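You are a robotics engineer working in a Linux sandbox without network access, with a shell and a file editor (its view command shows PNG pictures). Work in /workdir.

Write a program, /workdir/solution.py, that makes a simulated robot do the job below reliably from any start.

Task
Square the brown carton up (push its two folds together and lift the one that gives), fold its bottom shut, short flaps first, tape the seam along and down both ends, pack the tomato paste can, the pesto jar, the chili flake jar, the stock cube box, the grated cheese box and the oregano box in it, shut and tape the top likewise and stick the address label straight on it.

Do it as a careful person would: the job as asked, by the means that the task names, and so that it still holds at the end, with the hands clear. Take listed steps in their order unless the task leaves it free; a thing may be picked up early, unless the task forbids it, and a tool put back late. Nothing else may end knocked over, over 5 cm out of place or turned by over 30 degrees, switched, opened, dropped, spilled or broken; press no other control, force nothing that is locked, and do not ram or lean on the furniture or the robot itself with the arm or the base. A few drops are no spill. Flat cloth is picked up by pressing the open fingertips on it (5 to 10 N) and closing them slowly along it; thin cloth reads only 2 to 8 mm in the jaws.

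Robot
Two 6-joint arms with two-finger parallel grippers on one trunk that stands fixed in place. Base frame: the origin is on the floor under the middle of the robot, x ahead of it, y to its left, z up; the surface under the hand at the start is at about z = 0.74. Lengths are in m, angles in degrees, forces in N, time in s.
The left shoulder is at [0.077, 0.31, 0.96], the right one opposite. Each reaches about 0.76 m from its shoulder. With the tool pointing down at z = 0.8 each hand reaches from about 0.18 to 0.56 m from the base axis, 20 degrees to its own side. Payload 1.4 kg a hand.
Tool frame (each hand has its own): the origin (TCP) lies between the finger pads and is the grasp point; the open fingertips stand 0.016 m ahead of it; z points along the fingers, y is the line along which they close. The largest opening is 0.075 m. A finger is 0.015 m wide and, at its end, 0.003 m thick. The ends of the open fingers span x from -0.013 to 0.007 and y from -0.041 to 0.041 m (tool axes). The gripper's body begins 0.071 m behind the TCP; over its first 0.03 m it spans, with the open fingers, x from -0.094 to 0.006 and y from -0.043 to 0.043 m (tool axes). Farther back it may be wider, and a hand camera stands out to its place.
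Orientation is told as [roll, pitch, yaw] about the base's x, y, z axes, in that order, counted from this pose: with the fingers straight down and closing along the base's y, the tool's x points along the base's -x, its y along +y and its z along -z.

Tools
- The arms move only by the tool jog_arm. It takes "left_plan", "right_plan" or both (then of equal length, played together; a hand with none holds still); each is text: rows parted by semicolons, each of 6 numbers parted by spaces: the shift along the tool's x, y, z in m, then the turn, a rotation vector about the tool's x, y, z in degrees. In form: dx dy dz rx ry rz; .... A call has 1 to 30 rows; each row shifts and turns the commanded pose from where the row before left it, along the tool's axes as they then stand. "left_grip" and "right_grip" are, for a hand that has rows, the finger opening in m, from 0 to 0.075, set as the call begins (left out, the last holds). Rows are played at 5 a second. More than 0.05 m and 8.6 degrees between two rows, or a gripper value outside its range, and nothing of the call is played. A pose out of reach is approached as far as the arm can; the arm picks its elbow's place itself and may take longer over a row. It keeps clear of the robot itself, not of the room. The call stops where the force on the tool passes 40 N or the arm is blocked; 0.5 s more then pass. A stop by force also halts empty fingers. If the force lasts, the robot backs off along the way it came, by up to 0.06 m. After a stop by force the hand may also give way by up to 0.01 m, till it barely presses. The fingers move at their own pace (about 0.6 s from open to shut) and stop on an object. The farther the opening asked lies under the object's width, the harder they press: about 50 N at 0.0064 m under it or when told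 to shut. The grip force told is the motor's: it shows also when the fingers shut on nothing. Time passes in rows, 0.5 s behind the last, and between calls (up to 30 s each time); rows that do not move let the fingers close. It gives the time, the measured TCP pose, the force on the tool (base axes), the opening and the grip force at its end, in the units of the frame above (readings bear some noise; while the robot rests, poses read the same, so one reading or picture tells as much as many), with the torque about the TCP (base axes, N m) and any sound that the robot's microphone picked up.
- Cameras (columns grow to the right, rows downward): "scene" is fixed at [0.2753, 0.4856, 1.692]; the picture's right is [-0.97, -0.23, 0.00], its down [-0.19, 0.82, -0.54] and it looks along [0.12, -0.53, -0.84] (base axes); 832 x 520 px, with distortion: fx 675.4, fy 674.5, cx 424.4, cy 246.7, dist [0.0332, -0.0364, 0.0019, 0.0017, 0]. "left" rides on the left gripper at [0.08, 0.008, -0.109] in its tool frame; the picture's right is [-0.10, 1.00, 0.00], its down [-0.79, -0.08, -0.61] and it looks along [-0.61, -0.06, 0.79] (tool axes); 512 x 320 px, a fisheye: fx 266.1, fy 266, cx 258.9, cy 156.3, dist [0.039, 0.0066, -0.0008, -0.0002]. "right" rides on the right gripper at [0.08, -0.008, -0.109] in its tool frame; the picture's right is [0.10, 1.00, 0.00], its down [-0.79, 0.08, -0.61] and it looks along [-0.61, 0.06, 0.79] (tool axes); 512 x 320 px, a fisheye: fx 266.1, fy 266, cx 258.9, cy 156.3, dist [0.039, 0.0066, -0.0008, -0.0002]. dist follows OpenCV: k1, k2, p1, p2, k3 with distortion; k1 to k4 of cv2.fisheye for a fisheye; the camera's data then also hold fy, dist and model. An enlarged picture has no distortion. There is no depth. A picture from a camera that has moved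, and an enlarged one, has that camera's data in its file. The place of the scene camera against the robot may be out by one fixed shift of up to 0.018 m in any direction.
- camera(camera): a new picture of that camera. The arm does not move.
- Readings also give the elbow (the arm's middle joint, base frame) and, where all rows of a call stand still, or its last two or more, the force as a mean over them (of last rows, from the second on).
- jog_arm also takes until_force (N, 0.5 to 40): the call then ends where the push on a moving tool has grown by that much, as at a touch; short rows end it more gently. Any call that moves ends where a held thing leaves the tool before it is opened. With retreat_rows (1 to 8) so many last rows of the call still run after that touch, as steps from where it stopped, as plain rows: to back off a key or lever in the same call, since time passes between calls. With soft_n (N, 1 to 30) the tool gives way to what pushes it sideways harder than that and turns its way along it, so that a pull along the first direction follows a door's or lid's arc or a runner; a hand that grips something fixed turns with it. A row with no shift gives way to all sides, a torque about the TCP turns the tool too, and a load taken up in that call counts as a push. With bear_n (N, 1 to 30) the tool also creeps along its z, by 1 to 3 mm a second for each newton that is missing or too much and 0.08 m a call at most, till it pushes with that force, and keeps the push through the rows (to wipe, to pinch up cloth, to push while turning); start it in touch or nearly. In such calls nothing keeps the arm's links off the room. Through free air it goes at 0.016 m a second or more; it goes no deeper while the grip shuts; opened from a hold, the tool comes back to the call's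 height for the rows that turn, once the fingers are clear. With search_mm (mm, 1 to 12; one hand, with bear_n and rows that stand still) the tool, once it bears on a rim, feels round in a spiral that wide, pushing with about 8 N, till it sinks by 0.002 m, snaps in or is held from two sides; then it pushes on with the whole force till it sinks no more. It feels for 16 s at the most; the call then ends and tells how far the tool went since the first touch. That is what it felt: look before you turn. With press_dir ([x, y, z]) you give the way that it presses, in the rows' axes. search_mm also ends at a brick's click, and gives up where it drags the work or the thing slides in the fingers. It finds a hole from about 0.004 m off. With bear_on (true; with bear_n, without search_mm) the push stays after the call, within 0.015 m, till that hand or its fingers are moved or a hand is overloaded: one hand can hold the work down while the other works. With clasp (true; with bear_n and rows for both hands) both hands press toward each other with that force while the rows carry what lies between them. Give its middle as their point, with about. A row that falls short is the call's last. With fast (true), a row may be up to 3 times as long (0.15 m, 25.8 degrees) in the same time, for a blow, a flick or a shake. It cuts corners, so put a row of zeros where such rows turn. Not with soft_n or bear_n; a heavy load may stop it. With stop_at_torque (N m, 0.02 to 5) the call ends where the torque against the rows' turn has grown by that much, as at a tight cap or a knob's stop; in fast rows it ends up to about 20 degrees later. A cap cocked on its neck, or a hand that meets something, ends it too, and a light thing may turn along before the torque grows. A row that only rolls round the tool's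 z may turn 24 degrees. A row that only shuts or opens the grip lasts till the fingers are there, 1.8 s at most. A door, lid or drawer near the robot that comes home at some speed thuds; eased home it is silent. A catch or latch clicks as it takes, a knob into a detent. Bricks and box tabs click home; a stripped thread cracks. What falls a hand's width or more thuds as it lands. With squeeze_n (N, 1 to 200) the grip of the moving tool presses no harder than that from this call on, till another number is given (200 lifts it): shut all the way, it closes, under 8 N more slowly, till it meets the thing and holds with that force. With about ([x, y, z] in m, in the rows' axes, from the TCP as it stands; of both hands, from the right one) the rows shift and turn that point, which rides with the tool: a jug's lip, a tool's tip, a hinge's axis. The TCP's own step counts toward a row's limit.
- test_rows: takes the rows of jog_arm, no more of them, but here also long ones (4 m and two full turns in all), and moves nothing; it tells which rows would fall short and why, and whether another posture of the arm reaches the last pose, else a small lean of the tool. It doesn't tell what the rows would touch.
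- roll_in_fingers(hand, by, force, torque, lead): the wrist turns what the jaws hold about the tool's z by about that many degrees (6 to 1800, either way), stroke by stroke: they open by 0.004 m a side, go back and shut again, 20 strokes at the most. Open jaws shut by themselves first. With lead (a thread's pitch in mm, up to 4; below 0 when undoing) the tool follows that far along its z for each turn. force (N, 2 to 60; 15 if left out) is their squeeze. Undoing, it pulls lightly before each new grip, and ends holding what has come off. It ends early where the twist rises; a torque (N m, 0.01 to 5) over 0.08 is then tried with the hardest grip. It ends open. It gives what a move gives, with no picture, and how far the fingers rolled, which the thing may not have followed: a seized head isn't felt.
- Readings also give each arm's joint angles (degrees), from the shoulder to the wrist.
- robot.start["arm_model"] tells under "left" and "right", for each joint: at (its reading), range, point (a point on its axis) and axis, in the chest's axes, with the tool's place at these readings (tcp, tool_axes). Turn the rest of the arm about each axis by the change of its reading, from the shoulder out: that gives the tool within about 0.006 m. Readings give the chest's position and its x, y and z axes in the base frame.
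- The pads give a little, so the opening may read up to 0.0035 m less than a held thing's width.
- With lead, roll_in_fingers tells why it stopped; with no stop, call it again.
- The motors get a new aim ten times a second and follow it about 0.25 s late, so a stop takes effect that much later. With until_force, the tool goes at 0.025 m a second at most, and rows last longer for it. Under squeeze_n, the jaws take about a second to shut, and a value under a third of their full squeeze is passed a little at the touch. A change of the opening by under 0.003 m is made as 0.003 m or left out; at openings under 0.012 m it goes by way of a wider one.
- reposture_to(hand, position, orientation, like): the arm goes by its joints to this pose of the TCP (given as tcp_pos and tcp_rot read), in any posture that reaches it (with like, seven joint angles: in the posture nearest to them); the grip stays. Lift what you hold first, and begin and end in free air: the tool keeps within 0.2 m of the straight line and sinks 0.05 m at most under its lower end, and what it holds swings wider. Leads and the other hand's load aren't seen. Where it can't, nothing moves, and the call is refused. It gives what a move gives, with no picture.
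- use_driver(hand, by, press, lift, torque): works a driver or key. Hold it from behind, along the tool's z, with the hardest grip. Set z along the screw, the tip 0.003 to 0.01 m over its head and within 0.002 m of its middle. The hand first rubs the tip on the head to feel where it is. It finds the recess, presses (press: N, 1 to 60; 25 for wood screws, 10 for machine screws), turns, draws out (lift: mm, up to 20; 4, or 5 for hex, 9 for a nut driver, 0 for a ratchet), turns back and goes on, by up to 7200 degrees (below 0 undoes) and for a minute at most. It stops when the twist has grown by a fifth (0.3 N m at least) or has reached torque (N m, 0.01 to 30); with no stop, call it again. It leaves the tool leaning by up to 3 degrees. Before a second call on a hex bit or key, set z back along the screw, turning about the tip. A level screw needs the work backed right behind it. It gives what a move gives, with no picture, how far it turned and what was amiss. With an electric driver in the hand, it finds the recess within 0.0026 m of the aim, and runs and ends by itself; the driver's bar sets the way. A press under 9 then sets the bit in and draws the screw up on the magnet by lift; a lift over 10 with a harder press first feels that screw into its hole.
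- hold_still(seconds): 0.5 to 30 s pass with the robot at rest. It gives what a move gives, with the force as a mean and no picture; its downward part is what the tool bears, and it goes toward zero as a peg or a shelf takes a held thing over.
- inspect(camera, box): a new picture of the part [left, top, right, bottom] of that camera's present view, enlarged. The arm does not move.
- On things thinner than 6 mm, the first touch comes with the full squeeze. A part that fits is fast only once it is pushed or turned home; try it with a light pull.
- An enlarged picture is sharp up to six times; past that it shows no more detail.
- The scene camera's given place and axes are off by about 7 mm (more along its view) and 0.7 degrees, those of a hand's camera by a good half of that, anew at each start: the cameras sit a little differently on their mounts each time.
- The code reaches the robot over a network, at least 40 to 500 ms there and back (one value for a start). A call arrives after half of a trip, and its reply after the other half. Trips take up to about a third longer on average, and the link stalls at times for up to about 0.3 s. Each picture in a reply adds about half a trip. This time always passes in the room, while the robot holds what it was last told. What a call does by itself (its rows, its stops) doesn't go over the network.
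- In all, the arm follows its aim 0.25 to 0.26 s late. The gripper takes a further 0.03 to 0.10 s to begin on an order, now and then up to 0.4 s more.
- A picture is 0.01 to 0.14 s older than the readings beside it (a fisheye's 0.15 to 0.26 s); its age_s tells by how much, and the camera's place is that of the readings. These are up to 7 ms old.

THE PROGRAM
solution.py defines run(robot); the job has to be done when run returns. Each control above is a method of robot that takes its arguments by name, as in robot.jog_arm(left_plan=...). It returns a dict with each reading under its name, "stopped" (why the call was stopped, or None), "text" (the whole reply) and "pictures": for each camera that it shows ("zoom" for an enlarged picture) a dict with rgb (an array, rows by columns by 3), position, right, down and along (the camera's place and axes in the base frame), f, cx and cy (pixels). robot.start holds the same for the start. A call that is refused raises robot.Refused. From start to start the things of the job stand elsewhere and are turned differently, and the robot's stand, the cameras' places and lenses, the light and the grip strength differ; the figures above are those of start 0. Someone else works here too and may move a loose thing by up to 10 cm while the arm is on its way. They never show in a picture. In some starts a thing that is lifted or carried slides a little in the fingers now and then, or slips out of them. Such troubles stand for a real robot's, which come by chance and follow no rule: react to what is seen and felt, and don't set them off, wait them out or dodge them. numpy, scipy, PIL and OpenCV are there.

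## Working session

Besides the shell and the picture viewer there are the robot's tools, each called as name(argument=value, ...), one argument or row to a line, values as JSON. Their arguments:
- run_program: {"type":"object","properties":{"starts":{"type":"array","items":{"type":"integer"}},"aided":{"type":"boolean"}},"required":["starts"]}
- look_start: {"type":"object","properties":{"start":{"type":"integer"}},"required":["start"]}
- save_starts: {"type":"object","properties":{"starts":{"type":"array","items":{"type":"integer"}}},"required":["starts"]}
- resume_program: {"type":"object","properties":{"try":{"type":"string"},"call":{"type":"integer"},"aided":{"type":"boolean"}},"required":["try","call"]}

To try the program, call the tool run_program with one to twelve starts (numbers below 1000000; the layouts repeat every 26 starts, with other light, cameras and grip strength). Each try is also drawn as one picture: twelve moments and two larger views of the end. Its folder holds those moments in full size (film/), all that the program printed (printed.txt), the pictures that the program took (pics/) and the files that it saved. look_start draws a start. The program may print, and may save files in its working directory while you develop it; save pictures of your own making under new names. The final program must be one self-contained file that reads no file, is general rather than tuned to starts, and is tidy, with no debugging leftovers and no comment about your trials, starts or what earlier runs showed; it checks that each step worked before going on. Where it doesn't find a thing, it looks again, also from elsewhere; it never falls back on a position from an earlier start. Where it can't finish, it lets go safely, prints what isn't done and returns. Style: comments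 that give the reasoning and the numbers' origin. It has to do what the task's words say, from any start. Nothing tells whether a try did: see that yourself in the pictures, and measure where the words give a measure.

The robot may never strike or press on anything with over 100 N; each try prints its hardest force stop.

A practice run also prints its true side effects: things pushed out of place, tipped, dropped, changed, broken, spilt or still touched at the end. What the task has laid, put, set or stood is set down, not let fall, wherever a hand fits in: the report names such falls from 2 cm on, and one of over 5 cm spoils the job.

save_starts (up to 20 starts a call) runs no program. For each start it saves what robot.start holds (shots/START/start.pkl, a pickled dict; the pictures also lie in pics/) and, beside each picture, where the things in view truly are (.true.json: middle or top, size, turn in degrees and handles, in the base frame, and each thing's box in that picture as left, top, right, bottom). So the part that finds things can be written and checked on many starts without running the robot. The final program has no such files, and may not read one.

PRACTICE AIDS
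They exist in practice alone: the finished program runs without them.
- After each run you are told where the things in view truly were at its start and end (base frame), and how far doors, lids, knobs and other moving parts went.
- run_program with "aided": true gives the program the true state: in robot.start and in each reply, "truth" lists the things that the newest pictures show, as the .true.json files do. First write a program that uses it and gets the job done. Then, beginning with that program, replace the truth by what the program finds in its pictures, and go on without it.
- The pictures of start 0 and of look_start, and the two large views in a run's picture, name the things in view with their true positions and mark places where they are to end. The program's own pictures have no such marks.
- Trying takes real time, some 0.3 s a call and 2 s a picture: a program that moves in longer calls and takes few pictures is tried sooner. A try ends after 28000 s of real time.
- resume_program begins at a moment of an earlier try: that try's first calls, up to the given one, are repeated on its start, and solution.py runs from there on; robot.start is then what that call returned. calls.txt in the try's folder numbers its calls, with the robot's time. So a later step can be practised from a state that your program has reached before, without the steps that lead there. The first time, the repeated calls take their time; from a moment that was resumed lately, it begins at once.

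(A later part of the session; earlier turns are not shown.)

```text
truly, at the start (base frame, m): brown carton middle [0.451, -0.115, 0.742], turned -85.0 degrees; tomato paste can middle [0.545, 0.136, 0.78], turned 83.0 degrees; brown carton inside top [0.407, -0.119, 0.828], turned -85.0 degrees; pesto jar middle [0.447, 0.14, 0.782], turned 88.0 degrees; chili flake jar middle [0.349, 0.143, 0.784], turned 93.0 degrees; stock cube box middle [0.548, 0.236, 0.764], turned 87.0 degrees; grated cheese box middle [0.45, 0.24, 0.778], turned 92.0 degrees; oregano box middle [0.352, 0.243, 0.774], turned 86.0 degrees; address label middle [0.608, -0.493, 0.815], turned -89.0 degrees; brown carton front bottom flap middle [0.357, -0.123, 0.742], turned to 0.0 degrees (shut 90.0, open 0.0); brown carton left bottom flap middle [0.358, -0.088, 0.749], turned to 0.0 degrees (shut 90.0, open 0.0); brown carton back bottom flap middle [0.373, -0.293, 0.752], turned to 0.0 degrees (shut 90.0, open 0.0); brown carton left wall middle [0.448, -0.08, 0.749], turned to 2.0 degrees (shut 90.0, open 0.0); brown carton back wall middle [0.467, -0.284, 0.752], turned to 178.0 degrees (shut 90.0, open 0.0); brown carton left top flap middle [0.537, -0.072, 0.749], turned to 0.0 degrees (shut 90.0, open 0.0); brown carton front top flap middle [0.544, -0.106, 0.742], turned to 0.0 degrees (shut 90.0, open 0.0)
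truly, at the end (base frame, m): brown carton middle [0.405, -0.16, 0.876], turned -55.0 degrees; tomato paste can middle [0.545, 0.136, 0.78], turned 83.0 degrees; brown carton inside top [0.476, -0.11, 0.921], turned -55.0 degrees; pesto jar middle [0.447, 0.14, 0.782], turned 88.0 degrees; chili flake jar middle [0.349, 0.143, 0.784], turned 93.0 degrees; stock cube box middle [0.548, 0.236, 0.764], turned 87.0 degrees; grated cheese box middle [0.45, 0.24, 0.778], turned 92.0 degrees; oregano box middle [0.352, 0.243, 0.774], turned 86.0 degrees; address label middle [0.608, -0.493, 0.815], turned -89.0 degrees; brown carton front bottom flap middle [0.433, -0.14, 0.953], turned to 53.4 degrees (shut 90.0, open 0.0); brown carton right bottom flap middle [0.524, -0.176, 0.924], turned to 88.8 degrees (shut 90.0, open 0.0); brown carton right wall middle [0.548, -0.212, 0.876], turned to 88.0 degrees (shut 90.0, open 0.0); packing board middle [0.403, -0.628, 0.744], turned -90.0 degrees; brown carton front top flap middle [0.405, -0.16, 0.783], turned to 0.6 degrees (shut 90.0, open 0.0); brown carton back bottom flap middle [0.522, -0.085, 0.953], turned to 53.1 degrees (shut 90.0, open 0.0); brown carton left bottom flap middle [0.431, -0.049, 0.924], turned to 88.9 degrees (shut 90.0, open 0.0)
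truly, parts that move: brown carton front bottom flap turns from 90 (shut) to 0 (open) degrees: 0 at the start, 0 to 90.3 on the way, 53.4 at the end; brown carton left bottom flap turns from 90 (shut) to 0 (open) degrees: 0 at the start, -0.4 to 145 on the way, 88.9 at the end; brown carton back bottom flap turns from 90 (shut) to 0 (open) degrees: 0 at the start, 0 to 90.3 on the way, 53.1 at the end; brown carton left wall turns from 90 (shut) to 0 (open) degrees: 2 at the start, 2 to 135.1 on the way, 88 at the end; brown carton back wall turns from 90 (shut) to 0 (open) degrees: 178 at the start, 45 to 178 on the way, 92 at the end; brown carton left top flap turns from 90 (shut) to 0 (open) degrees: 0 at the start, 0 to 0 on the way, 0 at the end; brown carton front top flap turns from 90 (shut) to 0 (open) degrees: 0 at the start, 0 to 2.7 on the way, 0.6 at the end; brown carton back top flap turns from 90 (shut) to 0 (open) degrees: 0 at the start, 0 to 1.8 on the way, 1.8 at the end
Backing off: stopped in row 22 (left hand): the force on the tool passed its limit at 40 N (the readings are from after the stop); the commanded pose is now the measured one
Backing off: left hand out of reach, approached as far as the arm can
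Backing off: the tape gun is not to be seen
Backing off: the tape gun is not to be seen
Backing off: the tape gun is not to be seen
Backing off: the tape gun is not to be seen
Backing off: the tape gun is not to be seen
Backing off: the tape gun is not to be seen
Backing off: the tape gun is not to be seen
Not done: tape the bottom, lay it on its back, stand it on its bottom, pack the stock cube box, pack the grated cheese box, pack the tomato paste can, pack the pesto jar, pack the oregano box, pack the chili flake jar, fold the short top flaps, fold the long top flaps, tape the top, put the tape gun back, stick the label on

start 323: the program ran to its end; ended at 1551 s after 765 calls; force stops 0; side effects: none; picture: runs/137_start323/film.png
truly, at the start (base frame, m): brown carton middle [0.457, -0.085, 0.742], turned -96.0 degrees; tomato paste can middle [0.416, 0.256, 0.78], turned -90.0 degrees; brown carton inside top [0.413, -0.08, 0.828], turned -96.0 degrees; pesto jar middle [0.513, 0.265, 0.782], turned -85.0 degrees; chili flake jar middle [0.611, 0.273, 0.784], turned -80.0 degrees; stock cube box middle [0.425, 0.156, 0.764], turned -86.0 degrees; grated cheese box middle [0.522, 0.165, 0.778], turned -81.0 degrees; oregano box middle [0.62, 0.174, 0.774], turned -87.0 degrees; address label middle [0.625, -0.458, 0.815], turned -74.0 degrees; brown carton left bottom flap middle [0.371, -0.04, 0.749], turned to 0.0 degrees (shut 90.0, open 0.0); brown carton front bottom flap middle [0.364, -0.074, 0.742], turned to 0.0 degrees (shut 90.0, open 0.0); brown carton back bottom flap middle [0.345, -0.243, 0.752], turned to 0.0 degrees (shut 90.0, open 0.0); brown carton left wall middle [0.461, -0.05, 0.749], turned to 2.0 degrees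 (shut 90.0, open 0.0); brown carton right bottom flap middle [0.345, -0.279, 0.745], turned to -0.0 degrees (shut 90.0, open 0.0); brown carton back wall middle [0.438, -0.254, 0.752], turned to 178.0 degrees (shut 90.0, open 0.0); brown carton right wall middle [0.434, -0.289, 0.745], turned to 2.0 degrees (shut 90.0, open 0.0)
truly, at the end (base frame, m): brown carton middle [0.612, -0.065, 0.792], turned -73.0 degrees; address label middle [0.493, -0.101, 0.845], turned 16.0 degrees; red tape gun middle [0.421, -0.569, 0.778], turned 84.0 degrees; packing board middle [0.42, -0.568, 0.744], turned -95.0 degrees; brown carton right top flap middle [0.551, -0.166, 0.839], turned to 89.8 degrees (shut 90.0, open 0.0); brown carton back top flap middle [0.488, -0.104, 0.843], turned to 90.1 degrees (shut 90.0, open 0.0); brown carton back wall middle [0.446, -0.116, 0.792], turned to 90.7 degrees (shut 90.0, open 0.0); goods board middle [0.518, 0.215, 0.744], turned -85.0 degrees; brown carton right wall middle [0.564, -0.208, 0.792], turned to 89.3 degrees (shut 90.0, open 0.0)
truly, parts that move: brown carton left bottom flap turns from 90 (shut) to 0 (open) degrees: 0 at the start, -0.4 to 148.3 on the way, 89.7 at the end; brown carton front bottom flap turns from 90 (shut) to 0 (open) degrees: 0 at the start, 0 to 90.3 on the way, 90 at the end; brown carton back bottom flap turns from 90 (shut) to 0 (open) degrees: 0 at the start, 0 to 90.3 on the way, 90 at the end; brown carton left wall turns from 90 (shut) to 0 (open) degrees: 2 at the start, 2 to 135 on the way, 89.3 at the end; brown carton right bottom flap turns from 90 (shut) to 0 (open) degrees: -0 at the start, -0.3 to 145.8 on the way, 89.7 at the end; brown carton back wall turns from 90 (shut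) to 0 (open) degrees: 178 at the start, 45 to 178 on the way, 90.7 at the end; brown carton right wall turns from 90 (shut) to 0 (open) degrees: 2 at the start, 2 to 135 on the way, 89.3 at the end; brown carton right top flap turns from 90 (shut) to 0 (open) degrees: -0 at the start, -1 to 109.6 on the way, 89.8 at the end
All done; the label lies 0 degrees off straight.

start 325: the program ran to its end; ended at 1604 s after 755 calls; force stops 0; side effects: none; picture: runs/137_start325/film.png
truly, at the start (base frame, m): brown carton middle [0.42, -0.121, 0.742], turned -55.0 degrees; tomato paste can middle [0.548, 0.121, 0.78], turned 84.0 degrees; brown carton inside top [0.384, -0.146, 0.828], turned -55.0 degrees; pesto jar middle [0.45, 0.122, 0.782], turned 89.0 degrees; chili flake jar middle [0.352, 0.124, 0.784], turned 94.0 degrees; stock cube box middle [0.55, 0.22, 0.764], turned 88.0 degrees; grated cheese box middle [0.452, 0.222, 0.778], turned 93.0 degrees; oregano box middle [0.354, 0.224, 0.774], turned 87.0 degrees; address label middle [0.525, -0.476, 0.815], turned -115.0 degrees; brown carton left bottom flap middle [0.326, -0.144, 0.749], turned to 0.0 degrees (shut 90.0, open 0.0); brown carton front bottom flap middle [0.343, -0.175, 0.742], turned to 0.0 degrees (shut 90.0, open 0.0); brown carton left wall middle [0.4, -0.092, 0.749], turned to 2.0 degrees (shut 90.0, open 0.0); brown carton left top flap middle [0.473, -0.04, 0.749], turned to 0.0 degrees (shut 90.0, open 0.0); brown carton front top flap middle [0.497, -0.067, 0.742], turned to 0.0 degrees (shut 90.0, open 0.0); brown carton back bottom flap middle [0.441, -0.314, 0.752], turned to 0.0 degrees (shut 90.0, open 0.0); brown carton back wall middle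 [0.518, -0.259, 0.752], turned to 178.0 degrees (shut 90.0, open 0.0)
truly, at the end (base frame, m): brown carton middle [0.583, -0.112, 0.792], turned -86.0 degrees; address label middle [0.456, -0.117, 0.846], turned 4.0 degrees; red tape gun middle [0.366, -0.582, 0.778], turned 88.0 degrees; packing board middle [0.364, -0.581, 0.744], turned -93.0 degrees; brown carton right top flap middle [0.503, -0.196, 0.839], turned to 89.8 degrees (shut 90.0, open 0.0); label feeder middle [0.548, -0.487, 0.777], turned -115.0 degrees; brown carton right wall middle [0.506, -0.239, 0.792], turned to 90.5 degrees (shut 90.0, open 0.0); brown carton back top flap middle [0.453, -0.12, 0.843], turned to 90.1 degrees (shut 90.0, open 0.0); brown carton back wall middle [0.41, -0.123, 0.792], turned to 89.5 degrees (shut 90.0, open 0.0); goods board middle [0.451, 0.172, 0.744], turned 89.0 degrees; blue t-shirt middle [0.647, 0.405, 0.784], its own corners (two of the hem, then the upper outer ends) [[0.759, 0.408, 0.743], [0.645, 0.405, 0.741], [0.747, 0.476, 0.741], [0.723, 0.345, 0.741]], the middle of its top edge [0.524, 0.436, 0.743], 12% lying open; brown carton front top flap middle [0.54, -0.115, 0.843], turned to 90.1 degrees (shut 90.0, open 0.0)
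truly, parts that move: brown carton left bottom flap turns from 90 (shut) to 0 (open) degrees: 0 at the start, -1.4 to 148.7 on the way, 89.7 at the end; brown carton front bottom flap turns from 90 (shut) to 0 (open) degrees: 0 at the start, 0 to 90.3 on the way, 90 at the end; brown carton left wall turns from 90 (shut) to 0 (open) degrees: 2 at the start, 2 to 135 on the way, 90.5 at the end; brown carton left top flap turns from 90 (shut) to 0 (open) degrees: 0 at the start, 0 to 106.6 on the way, 89.8 at the end; brown carton front top flap turns from 90 (shut) to 0 (open) degrees: 0 at the start, 0 to 90.3 on the way, 90.1 at the end; brown carton back bottom flap turns from 90 (shut) to 0 (open) degrees: 0 at the start, 0 to 90.3 on the way, 90 at the end; brown carton back wall turns from 90 (shut) to 0 (open) degrees: 178 at the start, 45 to 178 on the way, 89.5 at the end; brown carton right bottom flap turns from 90 (shut) to 0 (open) degrees: -0 at the start, -0.1 to 143.9 on the way, 89.7 at the end
Backing off: stopped in row 9 (left hand): the held thing left the tool; the commanded pose is now the measured one
All done; the label lies 0 degrees off straight.
```

```bash
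cd /workdir && wc -l src/*.py && cat src/main.py
```

```text
   101 src/body.py
   343 src/bot.py
    81 src/cam.py
    88 src/find.py
    96 src/fit.py
   122 src/flaps.py
   171 src/goods.py
   240 src/job.py
   202 src/kin.py
   109 src/label.py
    99 src/main.py
   244 src/pack.py
   119 src/plan.py
   236 src/see.py
   155 src/shape.py
   191 src/square.py
    84 src/survey.py
   326 src/tape.py
   208 src/turn.py
  3215 total


def stages(job):
    """The job in order: each step's name, a check whether it is done, and a try at it.

    The places named (x, y, phi) are the middles of the regions in which the arms reach all that the step needs.
    """
    def rests(turns):
        return lambda: job.carton.turns == turns

    def folded(walls, end, angle):
        return lambda: min(job.carton.angle(wall, end) for wall in walls) > angle

    def lane(x):
        return [(x, job.carton.place[1], 0)]

    def by_the_goods():
        return [(job.table_edge + 0.06, 0.05, 0)]

    return [
        ('find the things', lambda: 'clutter' not in job.things, lambda: survey(job)),
        ('open the carton', lambda: job.carton.shear > 45, lambda: job.do(opening, lane(0.5))),
        ('stand it bottom up', rests(1), lambda: turn_on(job, [(0.42, -0.06, 0)])),
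        ('square it', lambda: abs(job.carton.shear - 90) < 7, lambda: job.do(twist_square, [(0.42, -0.06, 0)])),
        # The short flaps have to spring back to about level, or the long ones would jam on them.
        ('fold the short bottom flaps', folded(SHORT, BOTTOM, 78),
         lambda: job.do(fold, [(0.42, -0.06, 0)], SHORT, BOTTOM, 147)),
        ('fold the long bottom flaps', folded(LONG, BOTTOM, 42),
         lambda: job.do(fold, [(0.45, -0.11, 36)], LONG, BOTTOM, 90)),
        ('tape the bottom', lambda: is_sealed(job, BOTTOM),
         lambda: seal(job, BOTTOM, [(0.47, -0.12, 30), (0.46, -0.11, 10), (0.48, -0.07, 38)])),
        ('lay it on its back', rests(2), lambda: turn_on(job, lane(0.52))),
        ('stand it on its bottom', rests(3), lambda: turn_on(job, by_the_goods())),
        *(('pack the ' + name, lambda name=name: name in job.packed, lambda: pack(job, by_the_goods())) for name in GOODS),
        ('fold the short top flaps', folded(SHORT, TOP, 55), lambda: job.do(fold, [(0.42, -0.06, 22)], SHORT, TOP, 107)),
        ('fold the long top flaps', folded(LONG, TOP, 42), lambda: job.do(close_top, [(0.44, -0.06, 26)])),
        ('tape the top', lambda: is_sealed(job, TOP), lambda: seal(job, TOP, [(0.5, -0.135, 8), (0.535, -0.08, 18)])),
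        ('put the tape gun back', lambda: job.gun_home is None, lambda: return_gun(job)),
        ('stick the label on', lambda: job.label_skew is not None, lambda: label_carton(job, [(0.48, -0.1, 0)]))]


def empty_hands(job):
    """Put what a hand still carries back where it was taken, and the gun also if it has fallen."""
    if job.arms[LEFT].weight:
        name, T = job.taken
        put(job, name, job.things[name], T)
    if job.arms[RIGHT].weight:
        lay_gun_back(job)
    if job.gun_fallen:
        retrieve_gun(job)


def tried(job, action):
    """The action's result, or None after a mishap.  A ValueError comes from a fit that had nothing to go on."""
    try:
        return bool(action())
    except (Trouble, job.bot.robot.Refused, ValueError) as trouble:
        print('Backing off:', trouble)
        if isinstance(trouble, ValueError): print('FAILED', traceback.format_exc()[-400:])  #D
        return None


def accomplish(job, done, attempt):
    """Try a step till it is seen to be done; after a mishap get clear and see how the carton stands."""
    def one_try():
        if outcome is None:
            job.withdraw()
            if 'clutter' not in job.things:
                job.look_at_carton()
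        empty_hands(job)
        if done():
            return True
        attempt()
        empty_hands(job)
        return done()

    outcome, job.setbacks = False, []
    for _ in range(7):
        outcome = tried(job, one_try)
        if outcome:
            return True
        if job.carton:
            job.setbacks.append(job.carton.place)
    return False


def run(robot):
    job = Job(robot)
    todo = stages(job)
    while todo and accomplish(job, *todo[0][1:]):
        del todo[0]
    if todo:
        tried(job, job.withdraw)
        tried(job, lambda: empty_hands(job))
    tried(job, lambda: job.park(*HANDS))
    if todo:
        print('Not done:', ', '.join(name for name, _, _ in todo))
    else:
        print('All done; the label lies %.0f degrees off straight.' % job.label_skew)
```

View /workdir/runs/137_start319/film.png

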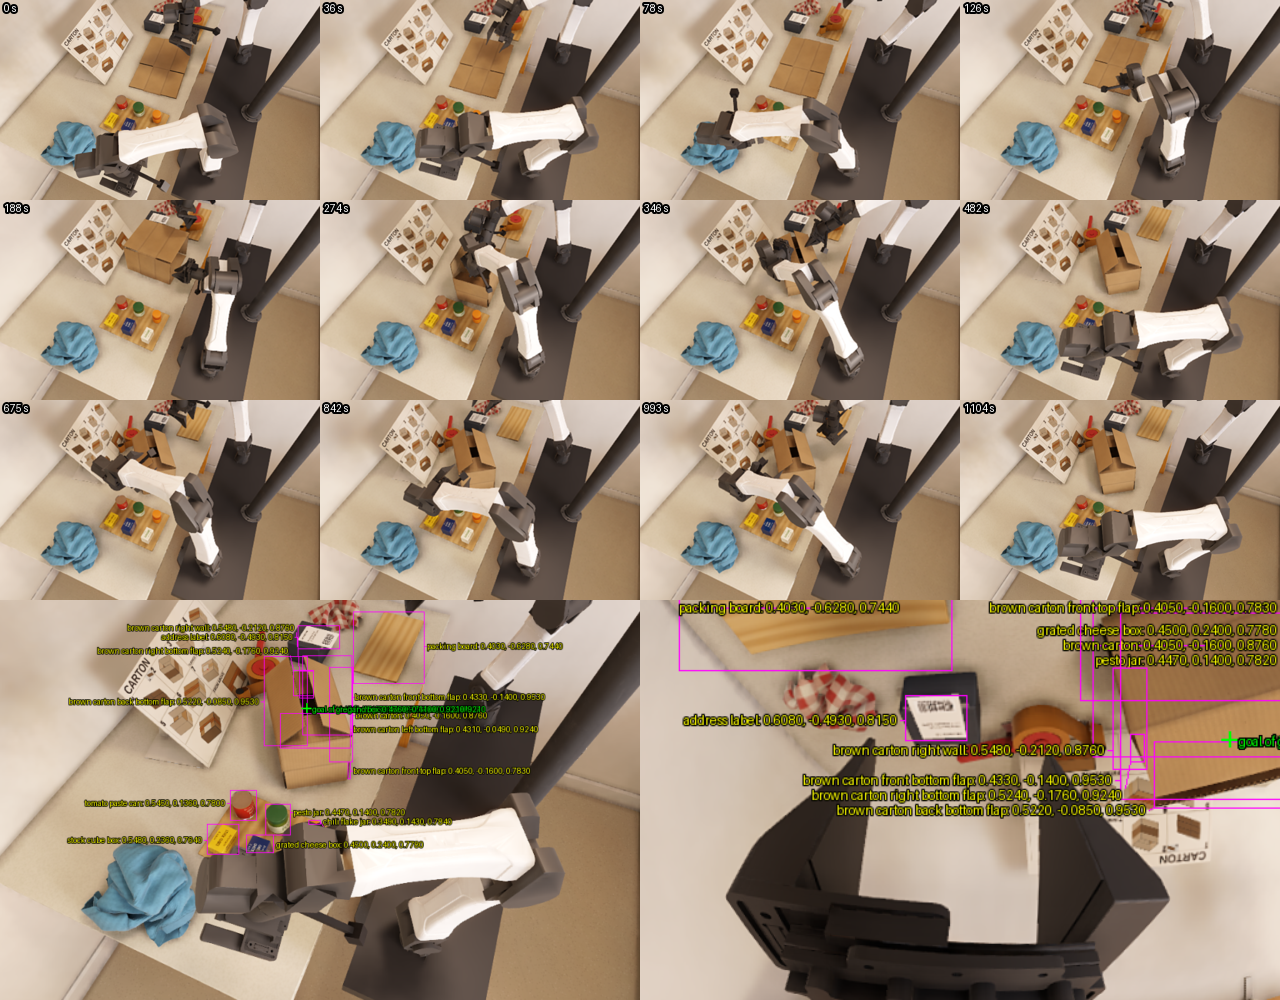

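```bash
cd /workdir && cat src/tape.py
```

```text
# The tape gun in its own frame, which is the tool's frame for a plain grip on the handle from above.
ROLLER, ROLLER_RADIUS, ROLL, ROLL_RADIUS = vec(0.189, 0.03, -0.006), 0.014, vec(0.085, -0.027, -0.006), 0.055
GUN = np.array([(x, 0, -0.006, 0.017) for x in np.arange(-0.085, 0.02, 0.015)]
               + [(*(ROLL + rot(Z, a) @ vec(0.03, 0, z)), 0.026) for a in range(0, 360, 36) for z in (-0.008, 0.008)]
               + [(x, y, z, r) for x, y, r in ((0.189, 0.03, 0.014), (0.165, 0.02, 0.014), (0.18, 0.0, 0.012))
                  for z in (-0.024, -0.006, 0.012)])
GUN_WEIGHT, GUN_MIDDLE, HANDLE = 4.5, vec(0.07, -0.015, -0.006), 0.022
GUN_HEIGHT = BOARD_TOP + 0.023      # of that frame while the gun lies on its board
OVER_GUN, GUN_LIFT = 0.075, 0.045   # how far the empty hand rises to clear the gun, and the gun to clear its board
FIRM_SEAT = 0.007                   # how far the roll may sink in the grip: 5 degrees, for which the wrist can still make up


def gun_solids(F):
    """Handle, roll and head of the gun lying at F."""
    return {'gun handle': (F @ pose((-0.037, 0, -0.006)), vec(0.066, 0.012, 0.016)),
            'gun roll': (F @ pose(ROLL), vec(ROLL_RADIUS, 0, 0.029)),
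            'gun head': (F @ pose((0.17, 0.012, -0.006)), vec(0.035, 0.033, 0.029))}


GUN_PARTS = tuple(gun_solids(np.eye(4)))


def gun_margin(arm, F, tilt=0):
    """The joints' room for coming down on the gun at F with that lean along its handle, and for lifting it."""
    grip = pose(NO_SHIFT, rot(Y, -tilt))
    return min(arm.margin(Key(shifted(F @ grip, h * Z), weight * Z, apply(inv(grip), GUN_MIDDLE)))
               for h, weight in ((0, 0), (OVER_GUN, 0), (0, GUN_WEIGHT), (GUN_LIFT, GUN_WEIGHT)))


def least_tilt(arm, *frames):
    """The least lean with which the hand reaches the gun at these places."""
    for tilt in range(0, 46, 3):
        if min(gun_margin(arm, F, tilt) for F in frames) > 5:
            return tilt
    raise Trouble('the tape gun lies out of reach')


def look_at_gun(job):
    points = apply(job.gun, [(x, y, -0.03) for x in (-0.1, -0.04, 0.02, 0.08, 0.12) for y in (-0.06, 0.01)])
    find_gun(job, job.look(RIGHT, points, 2, distance=0.26), job.gun[:2, 3] - 0.13, job.gun[:2, 3] + 0.13,
             yaw_of(job.gun) + np.arange(-50, 51, 5))


def roll_height(job):
    """The z, in the gun's frame, at which the hand's camera sees the dark ring round the roll's red core, or nan."""
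    view, out = job.bot.picture(RIGHT), np.array([rot(Z, a)[:, 0] for a in range(110, 251, 4)])
    camera, logs = job.gun_grip @ inv(job.arms[RIGHT].tool()) @ view.T, np.log(view.smooth + 8)
    red, redness = logs[..., 0], np.clip(logs[..., 0] - logs[..., 1], 0.3, 1.0)

    def scores(middles):
        pixels = [view.project(middles[:, None] + radius * out, camera) for radius in (0.033, 0.0355, 0.0375, 0.0395, 0.043)]
        (inner, dark, outer), shown = (view.sample(p, red) for p in pixels[1:4]), view.inside(pixels[0], 2)
        contrast = np.minimum(inner, outer) - dark + view.sample(pixels[0], redness) - view.sample(pixels[4], redness)
        return (contrast * shown).sum(1) / (shown.sum(1) + 5)

    score, middle = fittest(scores, (*ROLL[:2], -0.02), (0.006, 0.002, 0.013), 4000)
    return middle[2] if score > 0.8 else np.nan


def gun_slip(job):
    """How far the roll has sunk towards the fingertips since the grip.

    One picture does not tell whether the gun has slid or turned, so from then on there is to be room for both.
    """
    sunk = np.nan_to_num(roll_height(job) - job.roll_gripped)
    if abs(sunk) > FIRM_SEAT:
        slips = pose(sunk * Z), pose(NO_SHIFT, rot(Y, -math.degrees(sunk / ROLL[0])))
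        job.arms[RIGHT].load = np.vstack([carried(GUN, inv(job.gun_grip) @ slip) for slip in slips])
    trace('glance', job, 'gun', sunk * 10, vec(0, 0))  #D
    return sunk


def take_gun(job, tilt):
    """Grip the handle from above, the hand leaning along it by `tilt`."""
    arm, grip = job.arms[RIGHT], pose(NO_SHIFT, rot(Y, -tilt))
    T = job.gun @ grip
    job.travel({RIGHT: shifted(T, OVER_GUN * Z)}, {RIGHT: 0.06}, rest=2)
    seen = confirm([job.bot.picture(RIGHT)], GUN_TOPS[1:], job.gun, 0.011)
    if seen is None:
        job.doubt('tape gun', job.gun)
    else:
        # Across the handle this look is as good as the earlier ones; along it, it is not.
        T = shifted(T, job.gun[:3, 1] * (job.gun[:3, 1] @ (seen - job.gun)[:3, 3]) / 2)
    job.bot.steer({RIGHT: [Key(shifted(T, h * Z)) for h in (0.045, 0.02, 0.0)]}, step=0.012)
    job.bot.move({RIGHT: [arm.goal]}, {RIGHT: 0.0}, rest=5, squeeze_n=200)
    if not arm.holds(HANDLE):
        job.bot.move({RIGHT: [arm.goal]}, {RIGHT: 0.06}, rest=4)
        raise Trouble('the fingers did not close on the handle of the tape gun')
    for name in GUN_PARTS:
        del job.things[name]
    arm.load, arm.weight = carried(GUN, inv(grip)), (GUN_WEIGHT, apply(inv(grip), GUN_MIDDLE))
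    job.gun_grip, job.gun_fallen = grip, False
    job.roll_gripped = roll_height(job)


def lay_gun(job, F):
    """Lower the gun from over F and let go.  If it has slid in the fingers, it comes to rest as much sooner."""
    arm, T, sunk = job.arms[RIGHT], F @ job.gun_grip, max(gun_slip(job), 0)
    heights = [h + sunk for h in (0.03, 0.015, 0.008) if T[2, 3] + h + sunk < arm.goal.T[2, 3] + 0.001] + [0.003 + sunk]
    job.bot.steer({RIGHT: [Key(shifted(T, h * Z)) for h in heights]}, step=0.01)
    try:
        arm.weight = None
        job.bot.move({RIGHT: [eased(arm.goal, -0.003 * Z)]}, step=0.004)
        # If it has turned instead, only its head rests yet, and the hand goes on down for as long as the gun turns back.
        for _ in range(int(sunk / 0.008)):
            before = arm.tool()[2, 3]
            job.bot.move({RIGHT: [eased(arm.goal, -0.008 * Z)]}, step=0.004)
            if before - arm.tool()[2, 3] < 0.004:
                break
    except Trouble as trouble:
        print('The tape gun rests sooner than thought:', trouble)
    job.bot.move({RIGHT: [arm.goal]}, {RIGHT: 0.06}, rest=4)
    arm.load, job.gun = None, F
    job.things.update(gun_solids(F))
    job.bot.move({RIGHT: [eased(arm.goal, 0.02 * Z), shifted(T, OVER_GUN * Z)]})


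def lay_gun_back(job):
    """The way ends as high over the board as need be for a gun that hangs low, if the arm reaches that."""
    arm, T = job.arms[RIGHT], job.gun @ job.gun_grip
    lowest = apply(T, arm.load[:, :3])[:, 2].min()
    lift = Key(shifted(T, GUN_LIFT * Z))
    job.travel({RIGHT: arm.trimmed(lift, max(GUN_HEIGHT - 0.012 - lowest, 0) * Z).T})
    lay_gun(job, job.gun)


def retrieve_gun(job):
    """Find the gun that has slipped out of the fingers, and lay it back on its board."""
    place, low, high = job.gun, (job.table_edge - 0.06, -0.7), (0.62, -0.05)
    try:
        find_gun(job, job.look(RIGHT, area(low, high, TABLE + 0.05), 4), low, high, range(0, 360, 6), 0.25)
        look_at_gun(job)
        take_gun(job, least_tilt(job.arms[RIGHT], job.gun, place))
        job.bot.move({RIGHT: [eased(job.arms[RIGHT].goal, GUN_LIFT * Z)]}, step=0.01)
    finally:
        job.gun = place
    lay_gun_back(job)


def shift_gun(job, F):
    """Move the gun a little on its board."""
    take_gun(job, least_tilt(job.arms[RIGHT], job.gun, F))
    job.bot.move({RIGHT: [shifted(place @ job.gun_grip, 0.015 * Z) for place in (job.gun, F)]}, step=0.01)
    lay_gun(job, F)


def nearer_place(job):
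    """The nearest place on its board where the hand can take the gun from straight above."""
    others = job.others('gun board', *GUN_PARTS) + job.carton.panels
    options = []
    for along, aside, turn in itertools.product(np.arange(0, 0.101, 0.01), (0, 0.01, 0.02), range(0, 26, 5)):
        F = turned(job.gun @ pose((along, -aside, 0)), Z, -turn, apply(job.gun, ROLL + (along, -aside, 0)))
        margin = gun_margin(job.arms[RIGHT], F)
        if margin > 5:
            options.append((along + aside + turn / 500 + 0.1 * crowding(carried(GUN, F), others)
                            + 0.006 * max(11 - margin, 0), F))
    if not options:
        raise Trouble('the tape gun lies out of reach')
    return min(options, key=first)[1]


def roller_keys(carton):
    """The roller's way: up the right wall and onto the flaps, along the seam, down the left wall, and the cut.

    The gun is drawn handle first, at 10 to 105 degrees to the card: steeper, its blade touches, which is
    what cuts the tape in the end.  Tape takes from about 4 N on.  A roller that pushes over an edge would
    drag the carton along, so it goes round the edges in the air.
    """
    u, ahead = carton.along, carton.across
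    wall, top = HALF[0] + ROLLER_RADIUS, HALF[2] + ROLLER_RADIUS + 0.001

    def key(s, h, angle, force=0.0, normal=NO_FORCE):
        return key_at(carton.middle + s * u + h * Z, axes(ahead, x=-rot(ahead, angle) @ u), ROLLER, force * normal, normal)

    low = -0.006                    # 58 mm under the edge; a longer tail does not come off the roll in one piece
    up = [key(-wall - 0.02, low, 100), key(-wall, low, 100, 0, u), key(-wall, low, 100, 8, u)]
    up += [key(-wall, h, 100, 7, u) for h in (0.006, 0.02, 0.034, 0.046)]
    up += [key(-wall, 0.05, 100), key(0.003 - wall, top + 0.001, 100), key(0.012 - wall, top + 0.006, 100)]
    up += [key(s, top, angle, force, -Z)
           for s, angle, force in ((-0.114, 100, 0), (-0.113, 100, 5), (-0.098, 95, 9), (-0.08, 90, 10))]
    along = [key(s, top, np.interp(s, (-0.08, 0, 0.1), (90, 58, 32)), 10, -Z) for s in np.linspace(-0.06, 0.1, 8)]
    along += [key(0.106, top, 24, 8, -Z), key(0.11, top, 15, 5, -Z), key(0.117, top, 15), key(0.13, top + 0.002, 15),
              key(wall + 0.005, top - 0.003, 15), key(wall + 0.008, 0.045, 15), key(wall + 0.006, 0.04, 15)]
    down = [key(wall, 0.04, 15, force, -u) for force in (0, 2, 4, 6)]
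    down += [key(wall, h, 15, 6, -u) for h in np.arange(0.032, -0.02, -0.008)] + [key(wall, -0.016, 15, 2, -u)]
    cut = [key(wall, -0.016, a, 1, -u)
           for a in (24, 32, 38, 44, 50)] + [key(wall + 0.03, -0.01, 50), key(wall + 0.04, 0.06, 45)]
    return up, along, down, cut


def lead_roller(job, keys, most_slip=np.inf):
    """Steer the roller along the keys.  The gun may have turned in the fingers since it was gripped, and 3 degrees
    put the roller 10 mm off the seam; so the hand turns back by as much, if its joints have room for that."""
    arm, sunk = job.arms[RIGHT], gun_slip(job)
    if abs(sunk) > most_slip:
        raise Trouble('the tape gun has slipped in the fingers')
    turn = math.degrees(sunk / ROLL[0])
    roller = rot(Y, -turn) @ ROLLER

    def corrected(key):
        options = [key_at(apply(key.T, ROLLER), key.T[:3, :3] @ rot(Y, share * turn), roller, key.force, key.firm)
                   for share in (1, 0.5, 0)]
        return max(options, key=lambda option: min(arm.margin(option), 3))

    job.bot.steer({RIGHT: [corrected(key) for key in keys]}, 0.6, 0.035, 0.008)


def hold_flaps(job, keys):
    """Press both long flaps down.  A hand that slides down the slope of one leaves it standing, and the roller
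    could not climb onto it; then it tries again, harder and aiming aside by what it has slid."""
    arm, trim = job.arms[LEFT], np.zeros(3)
    for share in (1, 1.15, 1.3):
        job.bot.move({LEFT: [arm.trimmed(Key(key.T, share * key.force, key.at), trim) for key in keys]}, step=0.01)
        miss = arm.miss(keys[-1])
        trace('note', job, 'hold', 1000 * miss)  #D
        if miss[2] < 0.011:
            return
        trim -= 0.8 * miss * (1, 1, 0)
    if miss[2] > 0.019:
        raise Trouble('the long flaps do not go down')


def tape(job, carton, end):
    """Tape the seam of the end that is up, while the left hand holds flaps and carton."""
    bot, left, right = job.bot, job.arms[LEFT], job.arms[RIGHT]
    shut = carton.folded(WALLS, end, 90.0)
    up, along, down, cut = roller_keys(carton)
    probes = [up[0], up[2], up[6], up[-1], along[3], along[7], along[-1], down[3], down[-2], cut[4], cut[-1]]
    yield min(right.margin(key) for key in probes) / 8
    balls = [arm_balls(RIGHT, key.T, HANDLE, GUN) for key in probes]
    others = job.around(*GUN_PARTS)
    yield min(clearance(b, others) for b in balls) / 0.012
    top = carton.middle + HALF[2] * Z

    # The left hand first holds both long flaps down, a fingertip on each, till the tape has taken hold of them.
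    def straddle(pitch, twist, aside):
        R = rot(Z, twist) @ axes(rot(carton.across, -pitch) @ -Z, y=carton.across)
        keys = [key_at(top + aside * carton.along + h * Z, R, vec(0.007, 0, 0.016), -f * Z)
                for h, f in ((0.07, 0), (0.04, 0), (0.02, 8), (-0.002, 16))]
        own = arm_balls(LEFT, keys[-1].T, OPEN)
        return min(1.0, left.margin(keys[0]) / 10, left.margin(keys[-1]) / 10, clearance(own, others) / 0.02,
                   (min(apart(own, b) for b in balls[:4]) - 0.01) / 0.02) - 2 * aside, keys

    merit, hold = max((straddle(*stance)
                       for stance in itertools.product((35, 25, 45), (0, -15, 15, -30), (0, 0.025, 0.05))), key=first)
    yield merit
    # Later it presses on the taped top, or the roller would push the carton away from the last wall.
    touch = Touch(top + 0.01 * carton.along, -Z, -12 * Z, shut.panels)
    touch.avoid = np.vstack(balls[6:9])
    (press,), merit = fingertip_keys(left, [touch], others)
    yield merit
    yield

    def draw():
        job.travel({LEFT: hold[0].T}, {LEFT: OPEN})
        hold_flaps(job, hold[1:])
        job.carton = shut
        trace('spy', job)  #D
        take_gun(job, 0)
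        rips = bot.rips
        bot.move({RIGHT: [shifted(job.gun, GUN_LIFT * Z)]}, step=0.01)
        try:
            job.travel({RIGHT: up[0].T})
            lead_roller(job, up, FIRM_SEAT)
            if bot.rips == rips:
                raise Trouble('no tape is heard to come off the roll')
            trace('spy', job)  #D
            bot.move({LEFT: [eased(hold[-1]), eased(hold[-1], 0.05 * Z + 0.03 * carton.along)]})
            job.park(LEFT)
            lead_roller(job, along)
            trace('spy', job)  #D
            job.travel({LEFT: eased(press, 0.02 * Z).T}, {LEFT: 0.0})
            bot.move({LEFT: [eased(press, -0.003 * Z), press]}, step=0.008)
            lead_roller(job, down)
            trace('spy', job)  #D
            bot.move({LEFT: [eased(press), eased(press, 0.02 * Z)]})
            job.park(LEFT)
            lead_roller(job, cut)
        except Trouble as trouble:
            print('Backing off:', trouble)
            job.withdraw()
        if right.weight:
            lay_gun_back(job)
        yield

    job.expect(draw(), shut, carton)


def seal(job, end, liked):
    """Tape that end.  The gun is first set nearer if the hand cannot take it from straight above."""
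    look_at_gun(job)
    if least_tilt(job.arms[RIGHT], job.gun):
        job.gun_home = job.gun if job.gun_home is None else job.gun_home
        shift_gun(job, nearer_place(job))
        look_at_gun(job)
    job.do(tape, liked, end)


def is_sealed(job, end):
    """Whether the flaps stay down and neither end wall is seen to be bare where the tape should be."""
    carton = job.carton
    if min(carton.angle(wall, end) for wall in LONG) < 80:
        return False
    for hand in HANDS:
        out, views, contrasts = SIDE[hand] * carton.along, [], [0.0]
        # Rows of points down the wall: two on the tape, which is 0.048 wide, between two beside it.
        points = np.array([[carton.middle + (HALF[0] + 0.005) * out + (HALF[2] - down) * Z + aside * carton.across
                            for aside in (-0.045, -0.008, 0.008, 0.045)] for down in np.arange(0.012, 0.04, 0.004)])
        # In warmth the tape lies 0.9 over the card in the light and 0.3 in the shade.
        while len(views) < 3 and max(contrasts) < 0.15:
            views += job.look(hand, points.reshape(-1, 3), 1, -out - 0.7 * Z, 0.27, views)
            rows = warmth(views[-1].sample(views[-1].project(points), views[-1].smooth))[views[-1].shows(points).all(1)]
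            contrasts += [np.median(rows @ vec(-0.5, 0.5, 0.5, -0.5))] if len(rows) > 2 else []
        trace('note', job, 'tape end', len(views), contrasts[1:])  #D
        job.park(hand)
        if contrasts[1:] and max(contrasts) < 0.11:
            return False
    return True


def return_gun(job):
    look_at_gun(job)
    shift_gun(job, job.gun_home)
    job.gun_home = None
```

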